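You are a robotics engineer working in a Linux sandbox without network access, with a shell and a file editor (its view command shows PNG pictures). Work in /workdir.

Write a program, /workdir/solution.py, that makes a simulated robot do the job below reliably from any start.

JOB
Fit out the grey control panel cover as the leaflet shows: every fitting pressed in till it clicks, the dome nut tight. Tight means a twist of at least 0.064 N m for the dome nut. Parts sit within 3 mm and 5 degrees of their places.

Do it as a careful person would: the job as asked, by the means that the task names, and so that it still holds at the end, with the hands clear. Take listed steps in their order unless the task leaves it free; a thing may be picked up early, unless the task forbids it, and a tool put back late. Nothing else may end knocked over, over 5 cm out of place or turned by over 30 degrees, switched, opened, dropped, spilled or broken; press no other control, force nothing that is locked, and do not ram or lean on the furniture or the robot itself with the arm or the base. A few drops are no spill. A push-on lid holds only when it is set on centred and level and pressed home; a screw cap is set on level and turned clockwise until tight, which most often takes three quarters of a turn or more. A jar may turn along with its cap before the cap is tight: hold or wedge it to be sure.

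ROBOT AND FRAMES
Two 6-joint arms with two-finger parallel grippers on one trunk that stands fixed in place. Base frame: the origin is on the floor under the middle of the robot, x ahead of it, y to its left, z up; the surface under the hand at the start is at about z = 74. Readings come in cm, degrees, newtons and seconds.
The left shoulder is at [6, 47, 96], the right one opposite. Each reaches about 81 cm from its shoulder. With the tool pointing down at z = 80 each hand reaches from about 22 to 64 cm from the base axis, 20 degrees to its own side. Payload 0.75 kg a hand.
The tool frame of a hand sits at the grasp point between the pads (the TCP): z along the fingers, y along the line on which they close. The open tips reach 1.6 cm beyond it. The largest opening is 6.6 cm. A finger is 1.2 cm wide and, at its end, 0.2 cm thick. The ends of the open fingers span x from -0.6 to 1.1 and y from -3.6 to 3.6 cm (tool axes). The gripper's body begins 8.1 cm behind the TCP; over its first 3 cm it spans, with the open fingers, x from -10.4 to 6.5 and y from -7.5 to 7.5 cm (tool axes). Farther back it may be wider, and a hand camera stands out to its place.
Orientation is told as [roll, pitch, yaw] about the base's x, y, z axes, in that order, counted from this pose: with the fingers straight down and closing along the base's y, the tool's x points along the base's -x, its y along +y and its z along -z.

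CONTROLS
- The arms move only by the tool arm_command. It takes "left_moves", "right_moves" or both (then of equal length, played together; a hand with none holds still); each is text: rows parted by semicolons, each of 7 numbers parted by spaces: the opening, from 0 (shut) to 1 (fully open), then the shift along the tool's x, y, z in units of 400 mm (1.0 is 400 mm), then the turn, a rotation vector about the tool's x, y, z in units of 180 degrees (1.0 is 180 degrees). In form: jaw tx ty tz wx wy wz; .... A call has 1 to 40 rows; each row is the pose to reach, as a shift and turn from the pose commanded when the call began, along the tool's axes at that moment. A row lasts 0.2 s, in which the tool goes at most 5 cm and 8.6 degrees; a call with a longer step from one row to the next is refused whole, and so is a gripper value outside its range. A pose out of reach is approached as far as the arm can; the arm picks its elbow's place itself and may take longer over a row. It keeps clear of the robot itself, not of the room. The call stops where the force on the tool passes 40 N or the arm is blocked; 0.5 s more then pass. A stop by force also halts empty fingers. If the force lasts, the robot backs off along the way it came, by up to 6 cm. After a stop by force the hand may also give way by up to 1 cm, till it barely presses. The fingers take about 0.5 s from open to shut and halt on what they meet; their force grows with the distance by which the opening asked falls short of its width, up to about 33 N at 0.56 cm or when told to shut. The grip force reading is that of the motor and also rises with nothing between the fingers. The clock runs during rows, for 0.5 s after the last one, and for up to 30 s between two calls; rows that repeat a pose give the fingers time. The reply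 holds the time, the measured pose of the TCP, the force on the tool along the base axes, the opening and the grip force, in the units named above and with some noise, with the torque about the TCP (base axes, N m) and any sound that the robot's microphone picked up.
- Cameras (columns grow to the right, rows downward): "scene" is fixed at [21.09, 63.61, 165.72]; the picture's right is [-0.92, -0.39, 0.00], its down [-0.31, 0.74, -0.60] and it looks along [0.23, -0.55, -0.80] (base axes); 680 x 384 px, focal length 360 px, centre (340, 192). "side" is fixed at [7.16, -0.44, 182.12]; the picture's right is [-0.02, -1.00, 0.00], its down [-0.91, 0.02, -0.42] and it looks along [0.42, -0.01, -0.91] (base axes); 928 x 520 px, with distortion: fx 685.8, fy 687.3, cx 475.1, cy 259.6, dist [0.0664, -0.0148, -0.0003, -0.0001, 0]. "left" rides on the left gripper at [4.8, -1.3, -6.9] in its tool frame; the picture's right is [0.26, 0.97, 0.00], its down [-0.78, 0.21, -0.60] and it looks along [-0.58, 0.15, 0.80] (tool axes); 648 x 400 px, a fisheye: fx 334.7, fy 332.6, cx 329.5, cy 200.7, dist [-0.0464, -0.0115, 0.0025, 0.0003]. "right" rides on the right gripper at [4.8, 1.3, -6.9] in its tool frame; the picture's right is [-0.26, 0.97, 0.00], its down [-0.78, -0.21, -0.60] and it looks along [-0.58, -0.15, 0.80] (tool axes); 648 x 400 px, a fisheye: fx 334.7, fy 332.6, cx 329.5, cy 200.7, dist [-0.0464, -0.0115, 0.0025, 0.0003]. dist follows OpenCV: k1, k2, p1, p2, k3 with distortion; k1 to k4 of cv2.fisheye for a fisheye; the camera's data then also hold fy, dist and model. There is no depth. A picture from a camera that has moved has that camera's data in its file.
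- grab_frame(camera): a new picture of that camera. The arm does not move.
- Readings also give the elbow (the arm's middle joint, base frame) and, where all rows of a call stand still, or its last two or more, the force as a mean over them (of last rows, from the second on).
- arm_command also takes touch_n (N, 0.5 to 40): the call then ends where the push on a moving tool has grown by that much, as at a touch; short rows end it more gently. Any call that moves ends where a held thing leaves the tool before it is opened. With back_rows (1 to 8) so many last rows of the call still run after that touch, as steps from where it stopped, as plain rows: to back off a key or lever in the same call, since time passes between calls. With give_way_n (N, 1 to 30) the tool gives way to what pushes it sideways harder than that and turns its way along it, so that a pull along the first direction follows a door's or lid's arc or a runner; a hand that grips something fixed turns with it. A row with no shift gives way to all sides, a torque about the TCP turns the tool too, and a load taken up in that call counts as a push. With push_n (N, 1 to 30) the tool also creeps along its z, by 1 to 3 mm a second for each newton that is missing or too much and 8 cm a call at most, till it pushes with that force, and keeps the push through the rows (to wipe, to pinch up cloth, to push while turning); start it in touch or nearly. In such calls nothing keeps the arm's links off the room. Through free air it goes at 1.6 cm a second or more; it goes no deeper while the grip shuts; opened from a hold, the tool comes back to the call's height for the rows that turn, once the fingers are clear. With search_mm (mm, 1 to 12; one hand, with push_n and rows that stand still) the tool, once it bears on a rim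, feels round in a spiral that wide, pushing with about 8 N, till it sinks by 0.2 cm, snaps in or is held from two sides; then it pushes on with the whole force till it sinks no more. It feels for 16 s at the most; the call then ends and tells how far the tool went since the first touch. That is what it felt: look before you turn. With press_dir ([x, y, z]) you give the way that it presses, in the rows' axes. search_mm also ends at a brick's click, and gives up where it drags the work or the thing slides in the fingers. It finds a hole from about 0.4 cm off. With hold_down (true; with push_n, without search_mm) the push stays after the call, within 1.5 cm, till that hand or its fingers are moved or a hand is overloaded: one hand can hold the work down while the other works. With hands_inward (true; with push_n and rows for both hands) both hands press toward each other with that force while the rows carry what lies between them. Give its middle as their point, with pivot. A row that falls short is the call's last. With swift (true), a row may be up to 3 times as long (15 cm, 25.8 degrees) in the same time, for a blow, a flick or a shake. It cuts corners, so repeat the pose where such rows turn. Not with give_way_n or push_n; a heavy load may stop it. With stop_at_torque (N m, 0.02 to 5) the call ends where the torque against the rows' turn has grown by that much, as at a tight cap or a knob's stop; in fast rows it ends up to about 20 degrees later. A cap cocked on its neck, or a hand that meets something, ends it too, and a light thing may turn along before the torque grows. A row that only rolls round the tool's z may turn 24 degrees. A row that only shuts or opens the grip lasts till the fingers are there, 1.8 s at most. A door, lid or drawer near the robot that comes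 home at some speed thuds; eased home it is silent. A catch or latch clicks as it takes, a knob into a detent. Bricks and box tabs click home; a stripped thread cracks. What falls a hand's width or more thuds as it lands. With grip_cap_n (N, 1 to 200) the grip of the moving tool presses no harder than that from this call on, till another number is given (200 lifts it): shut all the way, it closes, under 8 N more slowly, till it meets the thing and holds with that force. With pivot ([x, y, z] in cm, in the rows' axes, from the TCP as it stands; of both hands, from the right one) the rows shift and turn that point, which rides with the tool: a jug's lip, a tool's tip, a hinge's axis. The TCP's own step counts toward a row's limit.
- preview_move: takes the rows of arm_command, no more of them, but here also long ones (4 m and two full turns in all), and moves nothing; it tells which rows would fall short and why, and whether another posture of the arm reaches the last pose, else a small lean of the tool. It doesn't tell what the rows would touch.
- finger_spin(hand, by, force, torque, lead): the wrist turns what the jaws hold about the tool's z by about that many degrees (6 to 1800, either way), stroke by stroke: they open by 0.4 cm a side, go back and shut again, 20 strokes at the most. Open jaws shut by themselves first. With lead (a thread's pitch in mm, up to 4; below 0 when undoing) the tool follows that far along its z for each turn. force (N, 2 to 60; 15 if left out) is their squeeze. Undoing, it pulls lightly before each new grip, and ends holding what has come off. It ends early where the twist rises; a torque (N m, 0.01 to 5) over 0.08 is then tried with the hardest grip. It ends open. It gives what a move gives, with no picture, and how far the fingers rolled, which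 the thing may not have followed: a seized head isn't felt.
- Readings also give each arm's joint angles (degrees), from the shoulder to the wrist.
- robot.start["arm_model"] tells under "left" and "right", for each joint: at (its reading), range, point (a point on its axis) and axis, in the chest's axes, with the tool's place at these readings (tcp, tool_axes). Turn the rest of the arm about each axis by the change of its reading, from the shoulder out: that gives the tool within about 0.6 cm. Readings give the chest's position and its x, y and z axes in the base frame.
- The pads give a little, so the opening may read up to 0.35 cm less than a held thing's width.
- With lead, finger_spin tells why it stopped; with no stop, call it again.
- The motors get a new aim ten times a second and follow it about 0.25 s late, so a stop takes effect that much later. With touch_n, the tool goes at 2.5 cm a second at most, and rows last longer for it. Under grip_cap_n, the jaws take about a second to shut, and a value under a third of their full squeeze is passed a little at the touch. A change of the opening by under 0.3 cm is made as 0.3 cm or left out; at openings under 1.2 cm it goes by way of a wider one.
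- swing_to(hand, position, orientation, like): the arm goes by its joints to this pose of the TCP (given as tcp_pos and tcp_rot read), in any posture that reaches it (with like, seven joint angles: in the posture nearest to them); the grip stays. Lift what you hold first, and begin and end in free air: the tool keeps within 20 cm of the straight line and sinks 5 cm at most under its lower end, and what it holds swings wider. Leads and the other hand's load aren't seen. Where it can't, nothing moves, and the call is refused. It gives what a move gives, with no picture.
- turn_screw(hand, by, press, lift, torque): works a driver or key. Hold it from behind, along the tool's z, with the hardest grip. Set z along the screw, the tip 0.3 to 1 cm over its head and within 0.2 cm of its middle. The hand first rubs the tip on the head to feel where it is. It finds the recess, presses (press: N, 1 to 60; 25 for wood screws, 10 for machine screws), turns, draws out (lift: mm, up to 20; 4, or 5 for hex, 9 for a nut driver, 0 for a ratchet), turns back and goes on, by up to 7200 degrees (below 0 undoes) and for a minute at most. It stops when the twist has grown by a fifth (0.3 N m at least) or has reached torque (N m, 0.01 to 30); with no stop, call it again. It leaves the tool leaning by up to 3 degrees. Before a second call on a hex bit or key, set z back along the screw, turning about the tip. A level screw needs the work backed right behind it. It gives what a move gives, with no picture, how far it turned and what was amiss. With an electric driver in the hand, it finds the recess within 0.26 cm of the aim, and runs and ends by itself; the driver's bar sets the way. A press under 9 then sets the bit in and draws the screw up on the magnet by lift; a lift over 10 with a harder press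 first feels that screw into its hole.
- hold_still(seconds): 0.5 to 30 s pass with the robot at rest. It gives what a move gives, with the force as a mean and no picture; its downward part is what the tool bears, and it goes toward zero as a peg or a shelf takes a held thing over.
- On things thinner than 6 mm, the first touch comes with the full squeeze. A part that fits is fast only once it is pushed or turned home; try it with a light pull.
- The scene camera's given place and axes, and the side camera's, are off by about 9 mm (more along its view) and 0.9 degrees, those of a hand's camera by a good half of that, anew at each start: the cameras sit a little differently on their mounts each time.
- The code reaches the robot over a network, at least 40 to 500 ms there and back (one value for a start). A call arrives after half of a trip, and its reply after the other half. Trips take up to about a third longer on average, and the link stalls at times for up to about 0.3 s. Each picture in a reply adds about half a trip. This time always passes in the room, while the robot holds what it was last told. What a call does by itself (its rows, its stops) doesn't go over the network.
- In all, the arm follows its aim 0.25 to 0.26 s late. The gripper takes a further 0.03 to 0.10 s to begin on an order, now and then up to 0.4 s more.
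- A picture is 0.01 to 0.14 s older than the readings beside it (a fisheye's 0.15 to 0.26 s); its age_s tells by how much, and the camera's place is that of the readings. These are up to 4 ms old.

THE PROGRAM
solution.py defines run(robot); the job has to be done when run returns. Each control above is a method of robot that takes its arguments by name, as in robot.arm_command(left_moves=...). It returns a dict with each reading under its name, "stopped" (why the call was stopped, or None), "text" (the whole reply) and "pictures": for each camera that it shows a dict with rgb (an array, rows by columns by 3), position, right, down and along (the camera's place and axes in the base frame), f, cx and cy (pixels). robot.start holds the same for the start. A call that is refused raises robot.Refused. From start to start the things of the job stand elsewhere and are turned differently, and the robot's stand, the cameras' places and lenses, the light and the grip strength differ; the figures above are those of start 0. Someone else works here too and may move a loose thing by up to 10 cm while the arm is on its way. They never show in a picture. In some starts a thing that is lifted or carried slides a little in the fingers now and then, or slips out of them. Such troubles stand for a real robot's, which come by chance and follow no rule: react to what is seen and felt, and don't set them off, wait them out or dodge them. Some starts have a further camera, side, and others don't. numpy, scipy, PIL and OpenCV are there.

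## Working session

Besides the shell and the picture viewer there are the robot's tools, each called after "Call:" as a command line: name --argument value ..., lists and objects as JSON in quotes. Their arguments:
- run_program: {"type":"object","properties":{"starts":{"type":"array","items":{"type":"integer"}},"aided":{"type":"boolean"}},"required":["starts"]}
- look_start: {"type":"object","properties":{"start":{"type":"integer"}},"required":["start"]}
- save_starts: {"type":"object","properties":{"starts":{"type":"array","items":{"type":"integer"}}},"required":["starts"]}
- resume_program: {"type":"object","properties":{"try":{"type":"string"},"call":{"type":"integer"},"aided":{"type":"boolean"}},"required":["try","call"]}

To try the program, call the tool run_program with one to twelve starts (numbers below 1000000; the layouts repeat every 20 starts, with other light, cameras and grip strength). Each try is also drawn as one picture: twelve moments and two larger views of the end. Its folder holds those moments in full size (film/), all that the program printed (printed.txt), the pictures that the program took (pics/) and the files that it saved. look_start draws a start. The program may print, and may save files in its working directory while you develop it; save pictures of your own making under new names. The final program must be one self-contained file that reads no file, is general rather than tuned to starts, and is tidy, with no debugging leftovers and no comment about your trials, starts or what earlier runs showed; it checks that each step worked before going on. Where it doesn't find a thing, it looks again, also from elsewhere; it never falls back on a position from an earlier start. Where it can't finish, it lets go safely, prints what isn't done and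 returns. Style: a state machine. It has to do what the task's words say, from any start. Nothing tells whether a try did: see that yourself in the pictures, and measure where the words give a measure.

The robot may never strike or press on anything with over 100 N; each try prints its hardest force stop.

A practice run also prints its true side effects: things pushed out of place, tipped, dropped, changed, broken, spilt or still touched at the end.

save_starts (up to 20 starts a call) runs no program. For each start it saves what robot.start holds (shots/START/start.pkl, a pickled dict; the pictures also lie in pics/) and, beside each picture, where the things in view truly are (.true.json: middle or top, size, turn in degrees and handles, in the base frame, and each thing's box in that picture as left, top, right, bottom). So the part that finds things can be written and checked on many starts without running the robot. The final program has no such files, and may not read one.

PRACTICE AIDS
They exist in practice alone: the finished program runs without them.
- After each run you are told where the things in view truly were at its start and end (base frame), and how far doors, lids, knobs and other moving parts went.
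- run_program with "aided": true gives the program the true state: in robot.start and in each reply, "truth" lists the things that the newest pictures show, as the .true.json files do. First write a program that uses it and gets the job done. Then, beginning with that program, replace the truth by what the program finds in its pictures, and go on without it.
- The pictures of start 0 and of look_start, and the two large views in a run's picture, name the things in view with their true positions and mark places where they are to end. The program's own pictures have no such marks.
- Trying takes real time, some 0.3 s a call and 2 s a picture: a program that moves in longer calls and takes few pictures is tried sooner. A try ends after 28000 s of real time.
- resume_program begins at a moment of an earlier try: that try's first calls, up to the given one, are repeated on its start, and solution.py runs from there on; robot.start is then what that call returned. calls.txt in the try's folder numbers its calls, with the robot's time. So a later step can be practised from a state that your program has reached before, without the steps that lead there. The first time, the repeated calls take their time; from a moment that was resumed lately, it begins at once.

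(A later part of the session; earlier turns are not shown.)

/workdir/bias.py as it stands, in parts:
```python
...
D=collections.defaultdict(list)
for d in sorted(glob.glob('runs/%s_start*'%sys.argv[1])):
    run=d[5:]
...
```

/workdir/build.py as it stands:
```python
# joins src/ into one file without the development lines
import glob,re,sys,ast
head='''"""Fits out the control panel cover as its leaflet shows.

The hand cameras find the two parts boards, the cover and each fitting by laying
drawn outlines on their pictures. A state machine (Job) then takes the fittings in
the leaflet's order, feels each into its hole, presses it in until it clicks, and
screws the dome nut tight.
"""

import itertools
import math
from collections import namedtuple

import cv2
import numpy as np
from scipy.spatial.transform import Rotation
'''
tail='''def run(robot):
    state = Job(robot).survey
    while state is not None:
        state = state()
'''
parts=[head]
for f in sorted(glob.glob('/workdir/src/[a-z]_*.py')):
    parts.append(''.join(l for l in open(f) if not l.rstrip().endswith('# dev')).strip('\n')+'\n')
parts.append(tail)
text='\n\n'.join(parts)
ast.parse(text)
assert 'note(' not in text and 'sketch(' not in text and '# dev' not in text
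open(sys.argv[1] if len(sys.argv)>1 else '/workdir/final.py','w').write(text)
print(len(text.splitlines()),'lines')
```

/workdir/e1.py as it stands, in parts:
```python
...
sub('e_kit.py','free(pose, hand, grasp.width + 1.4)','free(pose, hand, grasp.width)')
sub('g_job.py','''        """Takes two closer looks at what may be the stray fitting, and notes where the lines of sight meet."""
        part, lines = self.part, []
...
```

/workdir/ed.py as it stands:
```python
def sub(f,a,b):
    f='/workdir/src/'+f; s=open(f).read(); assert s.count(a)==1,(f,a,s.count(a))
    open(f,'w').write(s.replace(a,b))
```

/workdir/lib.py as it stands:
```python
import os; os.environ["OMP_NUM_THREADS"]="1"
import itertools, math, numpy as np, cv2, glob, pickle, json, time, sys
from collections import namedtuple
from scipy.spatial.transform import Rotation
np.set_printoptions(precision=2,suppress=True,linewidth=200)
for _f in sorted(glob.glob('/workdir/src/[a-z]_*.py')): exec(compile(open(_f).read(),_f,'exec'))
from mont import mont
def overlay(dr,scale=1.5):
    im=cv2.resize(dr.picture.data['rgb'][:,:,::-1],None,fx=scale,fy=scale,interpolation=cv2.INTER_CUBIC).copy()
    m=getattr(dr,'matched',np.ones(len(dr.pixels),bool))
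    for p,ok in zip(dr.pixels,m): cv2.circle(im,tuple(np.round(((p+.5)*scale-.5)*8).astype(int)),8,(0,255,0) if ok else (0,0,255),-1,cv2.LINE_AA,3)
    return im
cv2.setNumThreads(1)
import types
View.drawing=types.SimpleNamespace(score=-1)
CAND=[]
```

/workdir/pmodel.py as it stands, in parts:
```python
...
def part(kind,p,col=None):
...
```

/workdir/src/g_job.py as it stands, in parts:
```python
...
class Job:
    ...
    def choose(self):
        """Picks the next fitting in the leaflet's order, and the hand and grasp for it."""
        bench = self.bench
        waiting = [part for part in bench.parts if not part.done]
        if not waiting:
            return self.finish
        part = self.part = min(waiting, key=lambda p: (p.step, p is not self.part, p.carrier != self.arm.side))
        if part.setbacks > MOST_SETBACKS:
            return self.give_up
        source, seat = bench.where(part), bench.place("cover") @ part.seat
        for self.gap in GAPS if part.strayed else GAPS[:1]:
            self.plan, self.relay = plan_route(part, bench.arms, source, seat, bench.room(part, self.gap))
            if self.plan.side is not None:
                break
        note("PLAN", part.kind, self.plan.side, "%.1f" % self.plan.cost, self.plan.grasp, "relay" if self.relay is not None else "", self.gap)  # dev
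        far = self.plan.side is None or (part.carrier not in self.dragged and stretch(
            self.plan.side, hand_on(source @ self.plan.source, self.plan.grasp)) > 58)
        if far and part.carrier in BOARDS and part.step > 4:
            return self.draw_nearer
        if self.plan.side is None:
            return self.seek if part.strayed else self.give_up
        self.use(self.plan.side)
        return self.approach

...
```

View /workdir/runs/044_start220/film.png

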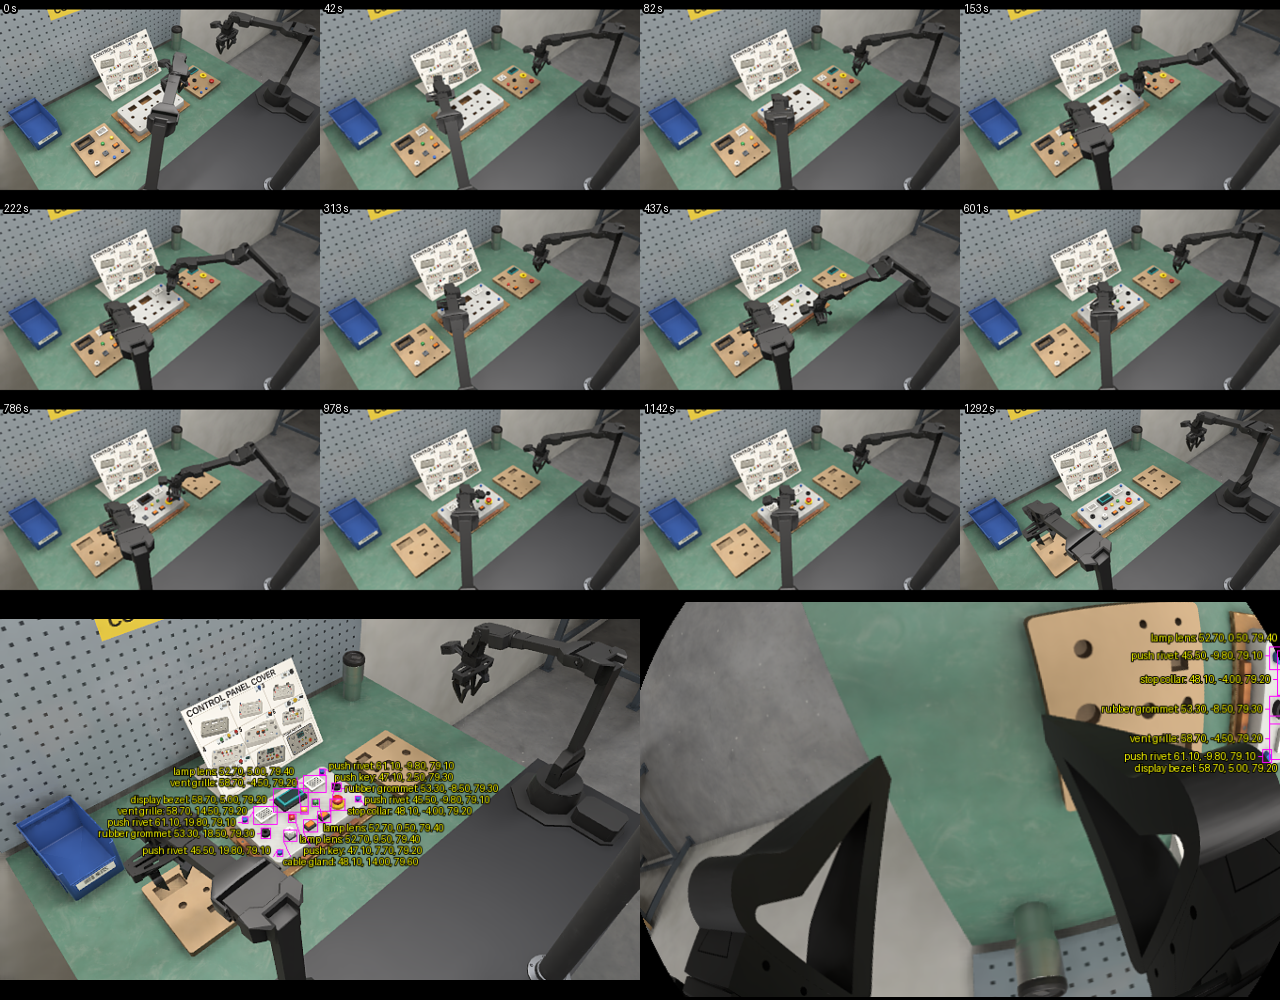

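```bash
cd /workdir && cat > ends.py <<'EOF'
import sys,glob,cv2,numpy as np
tiles=[]
for d in sorted(glob.glob('runs/%s_start*'%sys.argv[1])):
    im=cv2.imread(sorted(glob.glob(d+'/film/*.png'))[-1])
    hsv=cv2.cvtColor(im,cv2.COLOR_BGR2HSV)
    h,w=im.shape[:2]
    cx,cy=int(w*0.48),int(h*0.54)
    t=im[cy-int(h*.2):cy+int(h*.2),cx-int(w*.14):cx+int(w*.14)]
    t=cv2.resize(t,(480,390),interpolation=cv2.INTER_CUBIC); cv2.putText(t,d.split('start')[1],(5,25),0,0.8,(0,255,255),2); tiles.append(t)
while len(tiles)%4: tiles.append(tiles[0]*0)
cv2.imwrite('v/a.png',np.vstack([np.hstack(tiles[i:i+4]) for i in range(0,len(tiles),4)])); print(im.shape)
EOF
python3 ends.py 044; sed -n 125,192p src/e_kit.py
```

```text
(400, 640, 3)
        period = {"gland": 90, "key": 180}.get(part.kind, 360)
    else:
        period = {"gland": 90, "nut": 10, "collar": 360}.get(part.kind, 10 if part.round else 360)
    return [level(0, 0, 0, yaw) for yaw in range(0, 360, period)]


Plan = namedtuple("Plan", "cost side grasp source target")


def plan_move(part, sides, source, target, free):
    """The easiest arm and grasp to take a fitting from one pose to another. `free` tells whether
    the hand has room. `source` and `target` of the plan are the turns to give those poses."""
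    def holds(side, grasp, pose, choices):
        hands = [hand_on(pose @ choice, grasp) for choice in choices]
        return [(cost + (10 * hand[2, 1]) ** 2 / 3, backward(side, hand)[5], choice)
                for hand, choice in zip(hands, choices)
                if hand[2, 2] < -0.5 and (cost := strain(side, hand)) < 30 and free(pose, hand, grasp.width)]

    best = Plan(math.inf, None, None, None, None)
    for side, grasp in itertools.product(sides, grasps(part) if upright(source) else side_grasps(part)):
        starts = holds(side, grasp, source, turns(part, source) if part.round else [np.eye(4)])
        ends = holds(side, grasp, target, turns(part, target)) if starts else []
        squint = (min(grasp.lean + 15, 0) / 7) ** 2          # the camera looks on too flatly
        for first, second in itertools.product(starts, ends):
            cost = grasp.cost + squint + first[0] + second[0] + (abs(first[1] - second[1]) + abs(first[1])) / 200
            if cost < best.cost:
                best = Plan(cost, side, grasp, first[2], second[2])
    return best


def plan_route(part, sides, source, seat, free):
    """The first move on a fitting's easiest way to its seat, and where on the table that move
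    ends (None: at the seat). It stops there to change hands, or to be stood up step by step."""
    plan, relay = Plan(math.inf, None, None, None, None), None
    standing, *fallen = (shift(z=TABLE) @ rest for rest in part.rests())
    if upright(source):
        plan = plan_move(part, sides, source, seat, free)
        near = plan.cost <= 9 or plan.side is not None and math.dist(source[:2, 3], RELAY) <= 3
        places = [] if near else [(*RELAY, 0, yaw) for yaw in range(-60, 61, 15)]
    else:
        places = [(RIGHTING[0], RIGHTING[1] + aside, 0, yaw) for aside in (0, -8, 8) for yaw in (0, 90, -90, 180)]
    for stop in (level(*place) @ standing for place in places if place[3] == 0 or not part.round):
        first = plan_move(part, sides, source, stop, free)
        if first.side is not None:
            total = 4 + 0.4 * first.cost + plan_move(part, sides, stop, seat, free).cost
            total += max(abs(yaw_of(stop)) - 30, 0) / 5 * upright(source)
            if total < plan.cost:
                plan, relay = first._replace(cost=total), stop
    if plan.side is None and not upright(source):
        stops = [level(*RIGHTING, 0, yaw) @ rest for rest in fallen[:-1] for yaw in (90, -90)]
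        plan, relay = min(((plan_move(part, sides, source, stop, free), stop) for stop in stops),
                          key=lambda route: route[0].cost)
    return plan, relay


def plan_push(part, sides, seat):
    """The easiest arm and grasp to press on a fitting with both fingertips."""
    best = Plan(math.inf, None, None, np.eye(4), np.eye(4))
    for side, heading, lean in itertools.product(sides, range(0, 360, 10), range(-35, 36, 5)):
        width = 2 * part.size.rim / (max(abs(math.sin(math.radians(heading))), 0.1) if part.kind == "bezel" else 1)
        low_corner = turn(2, heading)[:, 0] * 0.5 * math.copysign(min(abs(lean) / 10, 1), lean)
        grasp = Grasp(heading, lean, low_corner + (0, 0, part.size.height + 0.5 * abs(math.sin(math.radians(lean)))),
                      max(width - 0.2, 0.0), 0.0)
        hand = hand_on(seat, grasp)
        cost = strain(side, hand) + (max(stretch(side, hand) - 53, 0) / 2) ** 2 + abs(backward(side, hand)[5]) / 60
        if width < 6.0 and cost < best.cost:
            best = best._replace(cost=cost, side=side, grasp=grasp)
    return best
```

View /workdir/v/a.png

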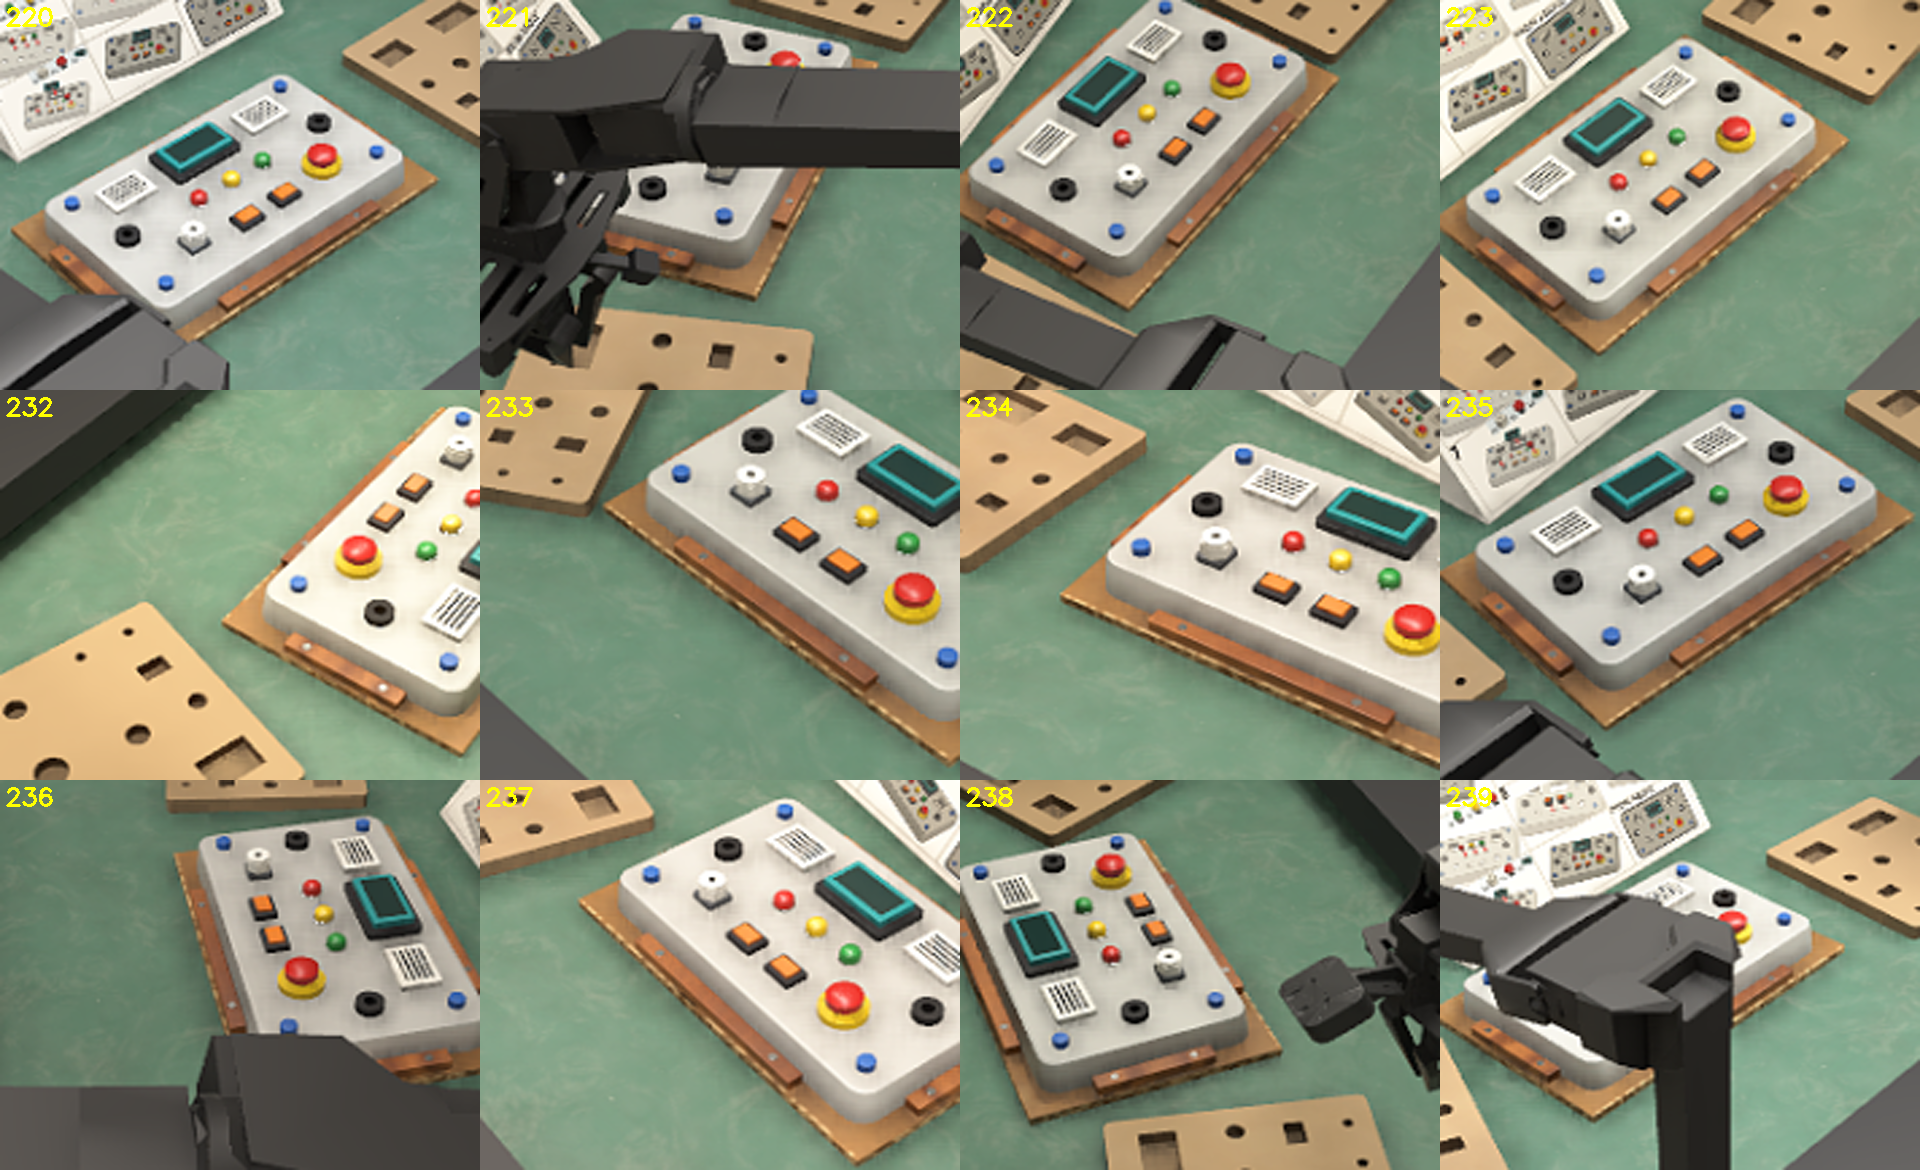

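```bash
cd /workdir && cat plt.py; python3 - <<'EOF'
import glob,cv2,numpy as np,os
rows=[]
for s in (221,239,232):
    d='runs/044_start%d'%s
    p=sorted(glob.glob(d+'/pics/*.png'),key=lambda f:int(os.path.basename(f).split('_')[0]))
    f=cv2.imread(d+'/film.png')[600:]
    f=cv2.resize(f,(1280,400))
    rows.append(np.hstack([f,cv2.resize(cv2.imread(p[-1]),(640,400))])); print(p[-2:])
cv2.imwrite('v/a.png',np.vstack(rows))
EOF
```

```text
from rp import *
import lib
L=pickle.load(open('layouts.pkl','rb'))
lib.note=lambda *a:None
start=pickle.load(open(sorted(glob.glob('shots/*/start.pkl'))[0],'rb'))
class Rb: pass
rb=Rb(); rb.start=start
def plan_all(k,jit=None):
    job=Job(rb); job.use=lambda s:None; b=job.bench; out=[]
    for n in ('left','right'):
        m=L[(k,'side',n)] if (k,'side',n) in L else L[(k,'scene',n)]
        b.survey.locate(n,(*m[:3,3],yaw_of(m)),(1,1,1,1))
    b.survey.locate('cover',(53.3,5.0,79.2,0),(1,1,1,1))
    while True:
        st=job.choose()
        if st.__name__=='finish': break
        p=job.part; pl=job.plan
        if st.__name__=='draw_nearer':
            side,place=p.carrier,b.where(p)[:3,3]
            d=np.clip(math.dist(place[:2],SHOULDER[side][:2])-56,2,10); by=-d*outward_from(side,apply(b.place(side),(*HANDLE[side],0)))
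            out.append('DRAG%s%.0f'%(side[0],d)); 
            if side in job.dragged: p.setbacks+=3
            job.dragged[side]=by; b.survey.state[b.survey.PLACES[side]][:3]+=by; continue
        if st.__name__=='give_up': out.append('GIVEUP '+p.kind); p.done=True; continue
        h=hand_on(b.where(p)@pl.source,pl.grasp); wx=min((h[:3,3]-HAND*h[:3,2])[0],(h[:3,3]-12*h[:3,2])[0])
        if pl.cost>7 or wx<27: out.append('%s%s:%s%.0f/%d/x%.0f'%(p.kind[:3],'>%.0f'%yaw_of(job.relay) if job.relay is not None else '',pl.side[0],pl.cost,pl.grasp.lean,wx))
        if job.relay is not None: b.put(p,'table',job.relay)
        else: p.done=True; p.carrier='cover'; p.pose=p.seat
    return out
if __name__=='__main__':
    for k in (map(int,sys.argv[1:]) if sys.argv[1:] else range(20)): print(k,' '.join(plan_all(k)),flush=True)
['runs/044_start221/pics/589_left.png', 'runs/044_start221/pics/596_left.png']
['runs/044_start239/pics/672_left.png', 'runs/044_start239/pics/679_left.png']
['runs/044_start232/pics/598_left.png', 'runs/044_start232/pics/603_left.png']
```

View /workdir/v/a.png

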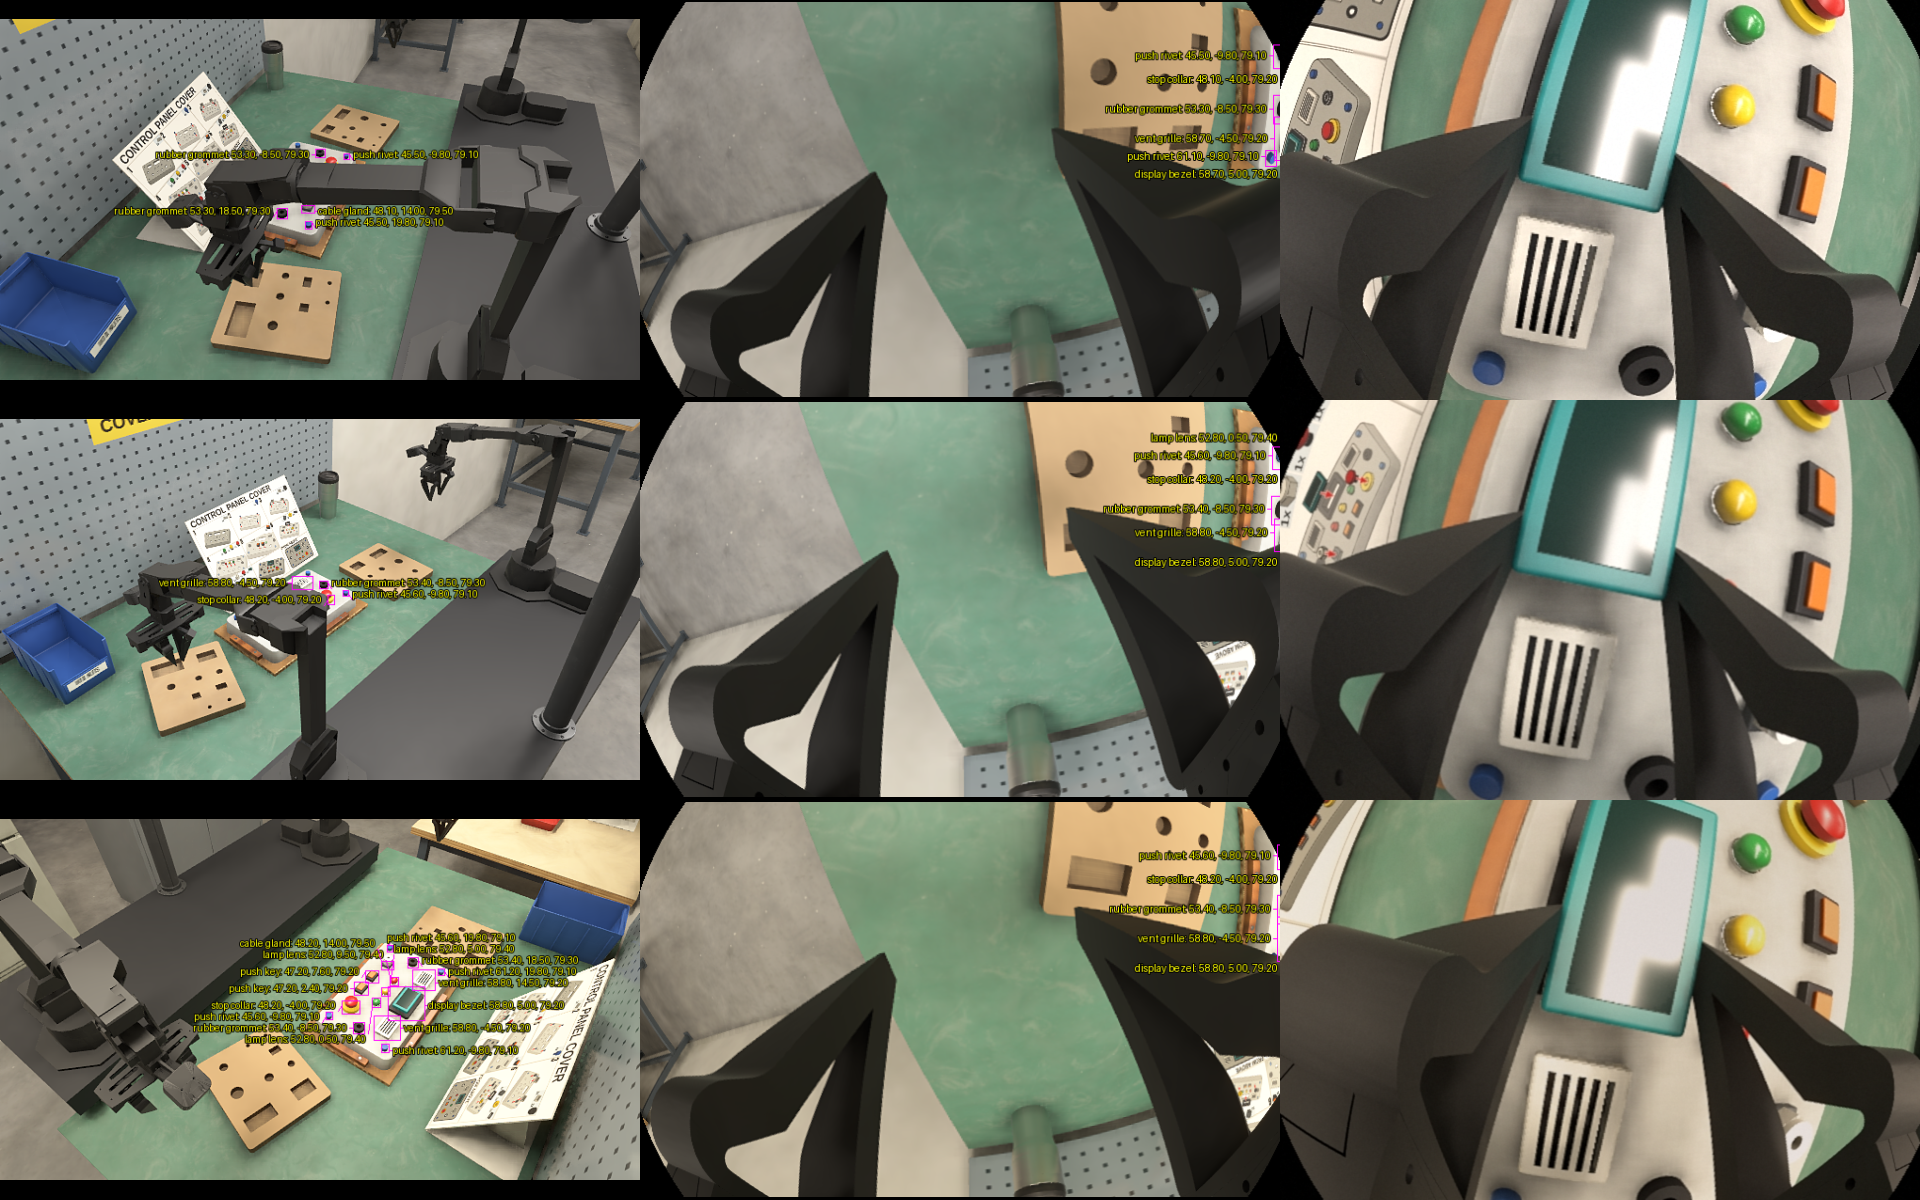

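```bash
cd /workdir && tail -14 runs/044_start221/calls.txt | cut -c1-220; grep -c . runs/044_start220/calls.txt; grep -n -i "force" runs/044_start220/calls.txt | cut -c1-200 | head; cp src/e_kit.py /tmp/e_kit.bak; sed -i 's/period = {"gland": 90, "nut": 10, "collar": 360}/period = {"nut": 10, "collar": 360}/' src/e_kit.py; timeout 500 python3 plt.py 17 19 13 15 1 18 12 | cut -c1-250
```

```text
543 1023.0 s arm_command
544 1024.6 s arm_command
545 1025.6 s arm_command
546 1026.9 s arm_command
547 1028.5 s arm_command
548 1036.1 s arm_command
549 1037.1 s arm_command
550 1038.8 s arm_command
551 1040.2 s arm_command
552 1041.7 s arm_command
553 1042.9 s arm_command
554 1044.3 s arm_command
555 1050.2 s arm_command
556 1053.2 s arm_command
739
17 gri:r14/35/x57 key>30:r8/-5/x55 bez:l10/25/x45 DRAGr8 win>0:r24/5/x62 win:l20/35/x34
19 riv:r7/25/x29 gri:r14/30/x44 key:r9/20/x42 bez:l9/25/x56 win>0:r24/-5/x54 win:l20/35/x34
13 gri:r14/30/x52 key>30:r8/-5/x49 bez:l9/20/x40 DRAGr3 win>0:r24/5/x61 win:l20/35/x34
15 riv:r7/25/x27 gri:r14/30/x42 key:r9/20/x41 bez:l10/-25/x61 win>0:r24/-5/x53 win:l20/35/x34
1 riv:r7/25/x31 gri:r15/30/x46 key:r9/20/x44 bez>-30:l13/0/x50 bez:l9/20/x30 win>0:r24/-5/x55 win:l20/35/x34
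18 riv:r8/25/x30 gri>0:r28/-5/x47 gri:r24/30/x23 key>30:r8/-5/x35 bez:l9/25/x51 win>0:r24/5/x54 win:l20/35/x34
12 riv:r8/25/x34 gri:r16/30/x41 key:r8/20/x37 bez:l9/-25/x57 win>0:r24/-5/x47 win:l20/35/x34
```

```bash
cd /workdir && cp /tmp/e_kit.bak src/e_kit.py && python3 - <<'EOF'
from ed import sub
sub('e_kit.py','''        period = {"gland": 90, "nut": 10, "collar": 360}.get(part.kind, 10 if part.round else 360)
''','''        periods = {"gland": 90 if part.strayed else 360, "nut": 10, "collar": 360}
        period = periods.get(part.kind, 10 if part.round else 360)
''')
sub('g_job.py','''        """Picks the next fitting in the leaflet's order, and the hand and grasp for it."""
''','''        """Picks the next fitting in the leaflet's order, and the hand and grasp for it.
        The nut comes first in its step, as the gland may need pressing in again under it."""
''')
sub('g_job.py','''        part = self.part = min(waiting, key=lambda p: (p.step, p is not self.part, p.carrier != self.arm.side))
''','''        part = self.part = min(waiting, key=lambda p: (
            p.step, p.kind != "nut", p is not self.part, p.carrier != self.arm.side))
''')
EOF
sed -i "s/if pl.cost>7 or wx<27:/if pl.cost>7 or wx<27 or p.kind=='gland':/" plt.py; timeout 560 python3 plt.py | grep -o '^[0-9]* \|gla[^ ]*\|GIVEUP [a-z]*' | tr '\n' ' '; cat src/f_bench.py
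```

```text
0  gla:l1/0/x46 1  gla:l1/0/x39 2  gla:l1/0/x43 3  gla:l1/0/x49 4  gla:l1/0/x37 5  gla:l1/0/x41 6  gla:l1/0/x44 7  gla:l1/0/x46 8  gla:l1/0/x51 9  gla:l1/0/x42 10  gla:l1/0/x42 11  gla:l1/0/x42 12  gla:l1/0/x53 13  gla:l1/0/x40 14  gla:l1/0/x47 15  gla:l1/0/x58 16  gla:l1/0/x51 17  gla:l1/0/x40 18  gla:l1/0/x45 19  gla:l1/0/x50 # --------------------------------------------------------------- the bench

OUTWARD = {"left": 1, "right": -1}


def relief(boxes, margin=0.0):
    """The height of the table with level boxes on it, each widened by a margin, as a function of points."""
    poses, halves = np.array([pose for pose, _ in boxes]), np.array([half for _, half in boxes]) + margin

    def heights(points):
        local = np.einsum("bnk,bkj->bnj", points[:, :2] - poses[:, None, :2, 3], poses[:, :2, :2])
        return np.where((np.abs(local) < halves[:, None]).all(2), poses[:, 2, 3, None], TABLE).max(0)
    return heights


class View:
    """A picture from the camera of a hand at rest, with that hand's fingers masked."""

    def __init__(self, robot, arm):
        arm.send([arm.aim])
        self.picture = Picture(robot.grab_frame(camera=arm.side)["pictures"][arm.side])
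        self.arm, self.hand = arm, arm.pose
        self.masks = [] if arm.mount is None else silhouettes(self.picture, fingers(arm.opening), arm.mount, 3)

    @property
    def camera(self):
        return self.hand @ inverse(self.arm.mount)

    def hide(self, held):
        """Masks the fitting in the hand as well."""
        self.masks += silhouettes(self.picture, held.whole, self.arm.mount @ held.pose, 3)

    def match(self, part, pose, pivot, spread, reaches=(6, 4, 3, 2)):
        """Fits a fitting, whatever lies behind it. Returns its pose, and about 1 if its outline and hues agree."""
        to_camera = inverse(self.camera)
        motion, _, drawing = fit(self.picture, [(part.whole, to_camera @ pose)], [0], to_camera @ pivot, spread,
                                 self.masks, reaches=reaches, coarse=True, alone=True)
        self.drawing = drawing  # dev
        return self.camera @ motion @ to_camera @ pose, drawing.score + 0.7 * (drawing.hue_match() - 0.7)


class Bench:
    """What is known of the work: where the boards, the cover and the fittings are."""

    def __init__(self, robot):
        self.robot, self.survey = robot, Survey()
        self.arms = {side: Arm(robot, side, self.survey) for side in ("left", "right")}
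        self.parts = [Fitting(*entry) for entry in KIT]
        self.found = set()                   # the boards and the cover, once they have been seen

    def on(self, carrier):
        return [part for part in self.parts if part.carrier == carrier]

    def under(self, part):
        """The fitting that another one is seated on."""
        return next(other for other in self.parts if other.kind == STANDS_ON[part.kind])

    def place(self, carrier):
        return np.eye(4) if carrier == "table" else self.survey.place(carrier)

    def where(self, part):
        return self.place(part.carrier) @ part.pose

    def put(self, part, carrier, pose):
        part.carrier, part.pose = carrier, inverse(self.place(carrier)) @ pose

    def bodies(self, carrier, eye):
        """A board or the cover and the fittings on it, the farthest from the eye first."""
        base = BOARDS.get(carrier) or [Patch([COVER], "cover", 0.2 if eye[2] > 18 else 0.0)] + [
            patch for part in self.parts if part.kind not in STANDS_ON for patch in placed(hole(part.kind), part.seat)]
        parts = sorted(self.on(carrier), key=lambda p: (p.pose[2, 3] > 0.5, -math.dist(p.pose[:2, 3], eye[:2])))
        return [(base, np.eye(4))] + [(part.looks, part.pose) for part in parts], parts

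    def calibrate(self, view):
        """Finds how the camera sits on its hand from the outlines of the fingers."""
        arm, best = view.arm, (0.0, None)
        given = inverse(view.picture.pose) @ arm.reading
        for depth in (0.0, 0.8, -0.8, 1.6, -1.6):
            guess = shift(z=depth) @ given
            motion, _, drawing = fit(view.picture, [(fingers(arm.opening), guess)], [0], np.eye(4),
                                     (0.4, 0.4, 0.6, 0.4, 0.4, 0.4), reaches=(14, 10, 7, 5, 3, 2), coarse=True)
            best = max(best, (drawing.score, motion @ guess), key=lambda entry: entry[0])
            if best[0] > 0.85:
                break
        if best[0] > 0.7:
            arm.mount = best[1]
            view.masks = silhouettes(view.picture, fingers(arm.opening), arm.mount, 3)
        return best[0] > 0.7

    def search(self, view, carrier):
        """Seeks a board or the cover anywhere in a view. Returns its pose, or None."""
        if carrier == "cover":
            height, x, y, yaws = COVER_TOP, (30, 72), (-25, 35), range(-20, 21, 5)
        else:
            height, x, y, yaws = BOARD_TOP, (20, 90), sorted((0, 70 * OUTWARD[carrier])), range(-60, 61, 5)
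        patches = [patch for body, pose in self.bodies(carrier, np.zeros(3))[0] for patch in placed(body, pose)]
        top = TopView(view.picture, view.camera, height, view.masks, 0.4, x, y)
        for x, y, yaw, _ in itertools.islice(top.find(patches, yaws), 2):
            pose = self.measure(view, carrier, level(x, y, height, yaw))
            if pose is not None:
                return pose
        return None

    def measure(self, view, carrier, guess=None, focus=None):
        """The pose of a board or the cover as this view shows it, or None.
        The survey learns from it. A guess stands for a thing that is not yet known."""
        arm, to_camera = view.arm, inverse(view.camera)
        if guess is None:
            pose, spread = self.place(carrier), 1.5 * self.survey.spread(arm, carrier)
            pivot = shift(*apply(view.hand, FINGERTIP))
        else:
            pose, spread = guess, np.array([1.0, 1.0, 1.2, 3.0, 3.0, 3.0])
            pivot = shift(*apply(guess, (-7, 6 * OUTWARD[carrier], 0) if carrier in BOARDS else (0, 0, 0)))
        bodies, _ = self.bodies(carrier, apply(inverse(pose), view.camera[:3, 3]))
        bodies = [(patches, to_camera @ pose @ own) for patches, own in bodies]
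        focus, fits = None if focus is None else apply(to_camera @ pose, focus), []
        for spread in (spread, np.maximum(2 * spread, (0.6, 0.6, 0.6, 1.5, 1.5, 1.5))):
            fits.append(fit(view.picture, bodies, range(len(bodies)), to_camera @ pivot, spread, view.masks,
                            coarse=spread[:3].max() > 0.3, focus=focus))
            if fits[-1][2].score > 0.6:
                break
        motion, covariance, drawing = max(fits, key=lambda result: result[2].score)
        view.drawing = drawing  # dev
        if drawing.score < (0.48 if guess is None else 0.55):
            return None
        seen = inverse(arm.mount) @ motion @ to_camera @ pose
        if guess is not None:
            self.survey.locate(carrier, (*guess[:3, 3], yaw_of(guess)), (5.0, 5.0, 0.3, 10.0))
            arms = np.cross(pivot[:3, 3] - apply(view.hand, FINGERTIP), np.eye(3)).T * math.pi / 180
            carry = np.block([[np.eye(3), arms], [np.zeros((3, 3)), np.eye(3)]])
            covariance = carry @ covariance @ carry.T
        self.survey.loosen(carrier, 0.04)
        view.surprise = self.survey.surprise(arm, carrier, seen, covariance)  # dev
        if self.survey.surprise(arm, carrier, seen, covariance) > 6:
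            self.survey.loosen(carrier, 2.0)
            if drawing.score < 0.6 or self.survey.surprise(arm, carrier, seen, covariance) > 6:
                return None
        self.survey.update(arm, carrier, seen, covariance)
        self.found.add(carrier)
        view.hand = arm.pose
        return view.hand @ seen

    def measure_around(self, view, part):
        """Measures what a fitting is on without that fitting, which may be out of place."""
        masks = view.masks
        view.masks = masks + silhouettes(view.picture, part.looks, inverse(view.camera) @ self.where(part), 12)
        pose = self.measure(view, part.carrier)
        view.masks = masks
        return pose

    def refine(self, view, part, base, spread):
        """Fits one fitting alone, on a board or the cover whose pose is known.
        Returns its pose and how well it matched."""
        to_camera = inverse(view.camera)
        bodies, parts = self.bodies(part.carrier, apply(inverse(base), view.camera[:3, 3]))
        bodies = [(patches, to_camera @ base @ own) for patches, own in bodies]
        index = 1 + parts.index(part)
        motion, _, drawing = fit(view.picture, bodies, [index], bodies[index][1], spread, view.masks,
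                                 reaches=(6, 4, 3, 2), coarse=spread[0] > 0.15)
        view.drawing = drawing  # dev
        return view.camera @ motion @ bodies[index][1], drawing.score

    def still_on(self, view, part, carrier):
        """Whether a missed fitting is in its place after all, on a board that may have been moved."""
        base = self.measure(view, carrier)
        if base is None:
            base = self.search(view, carrier)
        part.carrier = carrier
        if base is None or self.refine(view, part, base, (0.1, 0.1, 0.01, 0.1, 0.1, part.play))[1] < 0.5:
            part.carrier = None
        return part.carrier is not None

    def loose(self, view, part, pose, askew=False):
        """Fits a fitting that is in no pocket or hole, allowing if asked for it resting `askew`.
        Returns its pose and how well it matched."""
        pivot = level(*pose[:3, 3], yaw_of(pose))
        roll, play = (0.1 if part.round else 9.0, 6.0) if lying(pose) else (9.0, part.play)
        plain = view.match(part, pose, pivot, (0.4, 0.4, 0.02, 0.1, 0.1, play))
        if not askew or plain[1] > 0.9:
            return plain
        tipped = view.match(part, pose, pivot, (0.5, 0.5, 0.6, roll, 9.0, play))
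        return tipped if tipped[1] > plain[1] + 0.1 else plain

    def in_hand(self, view, part):
        """The pose of the held fitting in the hand, allowing for it having slid or tipped if need be."""
        mount, best, most = view.arm.mount, part.pose, 0.3
        for spread in ((0.12, 0.03, 0.07, 0.5, 2.5, 0.5), (0.35, 0.05, 0.35, 1.0, 12.0, 1.0)):
            motion, _, drawing = fit(view.picture, [(part.whole, mount @ part.pose)], [0], mount @ shift(*FINGERTIP),
                                     spread, view.masks, reaches=(6, 4, 3, 2), coarse=True, alone=True)
            note("held %.2f" % drawing.score, to_twist(shift(*-FINGERTIP) @ inverse(mount) @ motion @ mount @ shift(*FINGERTIP)))  # dev
            if drawing.score > most:
                best, most = inverse(mount) @ motion @ mount @ part.pose, drawing.score + 0.1
                view.drawing = drawing  # dev
            if drawing.score > 0.8:
                break
        return best

    def blocks(self):
        """The boards, the cover, its fixture and the leaflet as boxes: the top face's middle, and its half sizes."""
        boards = [(self.place(side) @ shift(-7.51, 6.0 * OUTWARD[side]), (12.18, 10.48)) for side in BOARDS]
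        cover = self.place("cover")
        return boards + [(cover, (10.27, 17.3)), (cover @ shift(z=BOARD_TOP - COVER_TOP), (12.8, 19.8)),
                         (cover @ shift(27.0, 0.0, 20.0), (8.0, 20.0))]

    def room(self, part, gap):
        """A test of whether a hand, opened by a gap beyond a width, keeps clear of everything but the
        fitting at a pose. Its pocket always leaves room, and its seat has only the leaflet in the way."""
        floor = relief(self.blocks() + [(self.where(other) @ shift(z=other.size.height), (other.size.half * 2)[:2])
                                        for other in self.parts if other is not part and other.carrier in self.found])

        leaflet, seat = relief(self.blocks()[-1:]), self.place("cover") @ part.seat

        def free(pose, hand, width):
            if not part.strayed and pose[2, 3] > BOARD_TOP - 0.5:
                return True
            points = apply(hand, hand_points(min(width + gap, FULL_OPENING)))
            return (points[:, 2] > (leaflet if np.array_equal(pose, seat) else floor)(points)).all()
        return free

    def hovering(self, part, pose):
        """How far a stray fitting at a pose is above resting on anything; negative where it is sunk in."""
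        points, play = apply(pose, part.corners), np.where(part.corners[:, 2:] < -0.05, 0.4, 0.0)
        borne = np.ones(len(points), bool)
        for other in self.parts:
            for carrier, place in (other.home, ("cover", other.seat)):
                if other.carrier != carrier and other.kind in HOLES:             # an empty pocket or hole
                    local = apply(inverse(self.place(carrier) @ place), points)[:, :2]
                    borne &= (np.abs(local) > HOLES[other.kind][:, :2].max(0) + play).any(1)
        least, most = (points[:, 2] - relief(self.blocks(), margin)(points) for margin in (0.5, -0.5))
        return np.clip(0.0, least.min(), most[borne].min()) if borne.any() else math.inf

    def attitude(self, views, part, sightings):
        """The pose of a stray fitting from its rough poses in two views, and how well it matches."""
        def match(view, pose, spread, reaches=(6, 4, 3, 2)):
            return view.match(part, pose, shift(*apply(pose, part.core)), spread, reaches)

        def centred(rotation, poses):
            core = crossing([(view.camera[:3, 3], apply(pose, part.core)) for view, pose in zip(views, poses)])
            return frame(rotation, core - rotation @ part.core)

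        def merit(result):
            pose, score = result
            return score - 0.25 * np.clip(abs(self.hovering(part, pose)) - 0.3, 0, 1.2) - tilt_of(pose) / 6000

        rough = [match(views[0], centred(rotation, sightings), (0.25, 0.25, 0.05, 8, 8, 8), (4, 2))
                 for rotation in part.attitudes(yaw_of(sightings[1]))]
        fine = []
        for pose, _ in sorted(rough, key=lambda result: -result[1] - merit(result))[:12]:
            second, _ = match(views[1], pose, (0.25, 0.25, 0.05, 4, 4, 4))
            first, _ = match(views[0], second, (0.25, 0.25, 0.05, 0.1, 0.1, 0.1))
            pose = centred(second[:3, :3], (first, second))
            fine.append((pose, np.mean([match(view, pose, (0.04,) * 6, (2,))[1] for view in views])))
        note("attitudes", " ".join("%.0f:%.2f(%.1f)" % (tilt_of(p), s, self.hovering(part, p)) for p, s in sorted(fine, key=merit)[:-5:-1]))  # dev
        pose, score = max(fine, key=merit)
        match(views[1], pose, (0.01,) * 6)  # dev
        if lying(pose) and (part.round or part.kind == "nut"):           # give it a level y axis
            pose[:3, :3] = turn(2, math.degrees(math.atan2(pose[1, 2], pose[0, 2]))) @ turn(1, tilt_of(pose))
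        return shift(z=-np.clip(self.hovering(part, pose), -0.5, 0.3)) @ pose, merit((pose, score))

    def spot(self, view, part, last, distance):
        """Seeks a stray fitting within a distance of its last pose, at rest on the table, a board or the cover.
        Returns its pose, or None."""
        to_camera, masks, floor = inverse(view.camera), list(view.masks), relief(self.blocks())
        for other in self.parts:
            if other is not part and other.carrier in self.found:
                masks += silhouettes(view.picture, other.looks, to_camera @ self.where(other), 2)
        faces = [patch if len(patch.shapes) > 1 else patch._replace(colour=patch.colour.split()[0])
                 for patch in part.whole if patch.trust > 0]
        best, most = None, 0.5
        sunk = [(BOARD_TOP, np.eye(4)), (COVER_TOP, np.eye(4))]          # in a pocket or hole
        for height, rest in [*itertools.product((TABLE, BOARD_TOP, COVER_TOP), part.rests()), *sunk]:
            yaws = range(0, 360, 10) if lying(rest) else [0] if part.round else range(-90, 90, 10)
            top = TopView(view.picture, view.camera, height + apply(rest, (0, 0, 0.8 * part.size.height))[2], masks,
                          0.15, *(last[:2, 3:] + np.array([-1, 1]) * (distance + 5)))
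            places = (place for place in itertools.islice(top.find(placed(faces, rest), yaws, 7.0, 0.7), 12)
                      if math.dist(place[:2], last[:2, 3]) < distance and abs(floor(np.array([place]))[0] - height) < 1)
            for x, y, yaw, likeness in itertools.islice(places, 3):
                pose, score = self.loose(view, part, level(x, y, height, yaw) @ rest, askew=True)
                merit = score + 0.5 * likeness - 0.004 * math.dist((x, y), last[:2, 3]) - tilt_of(rest) / 1200
                merit -= 0.12 * sum(math.dist((x, y), earlier) < 1.0 for earlier in part.sightings)
                if merit > 0.6: note("spot", pose[:3, 3], "%.0f %.2f %.2f %.2f" % (tilt_of(pose), likeness, score, merit))  # dev
                if merit > most:
                    best, most = pose, merit
                    view.best = view.drawing  # dev
        return best
```

```bash
cd /workdir && python3 build.py solution.py && cp solution.py bak/final_045.py && cp -r src bak/src_045
```

```text
1931 lines
```

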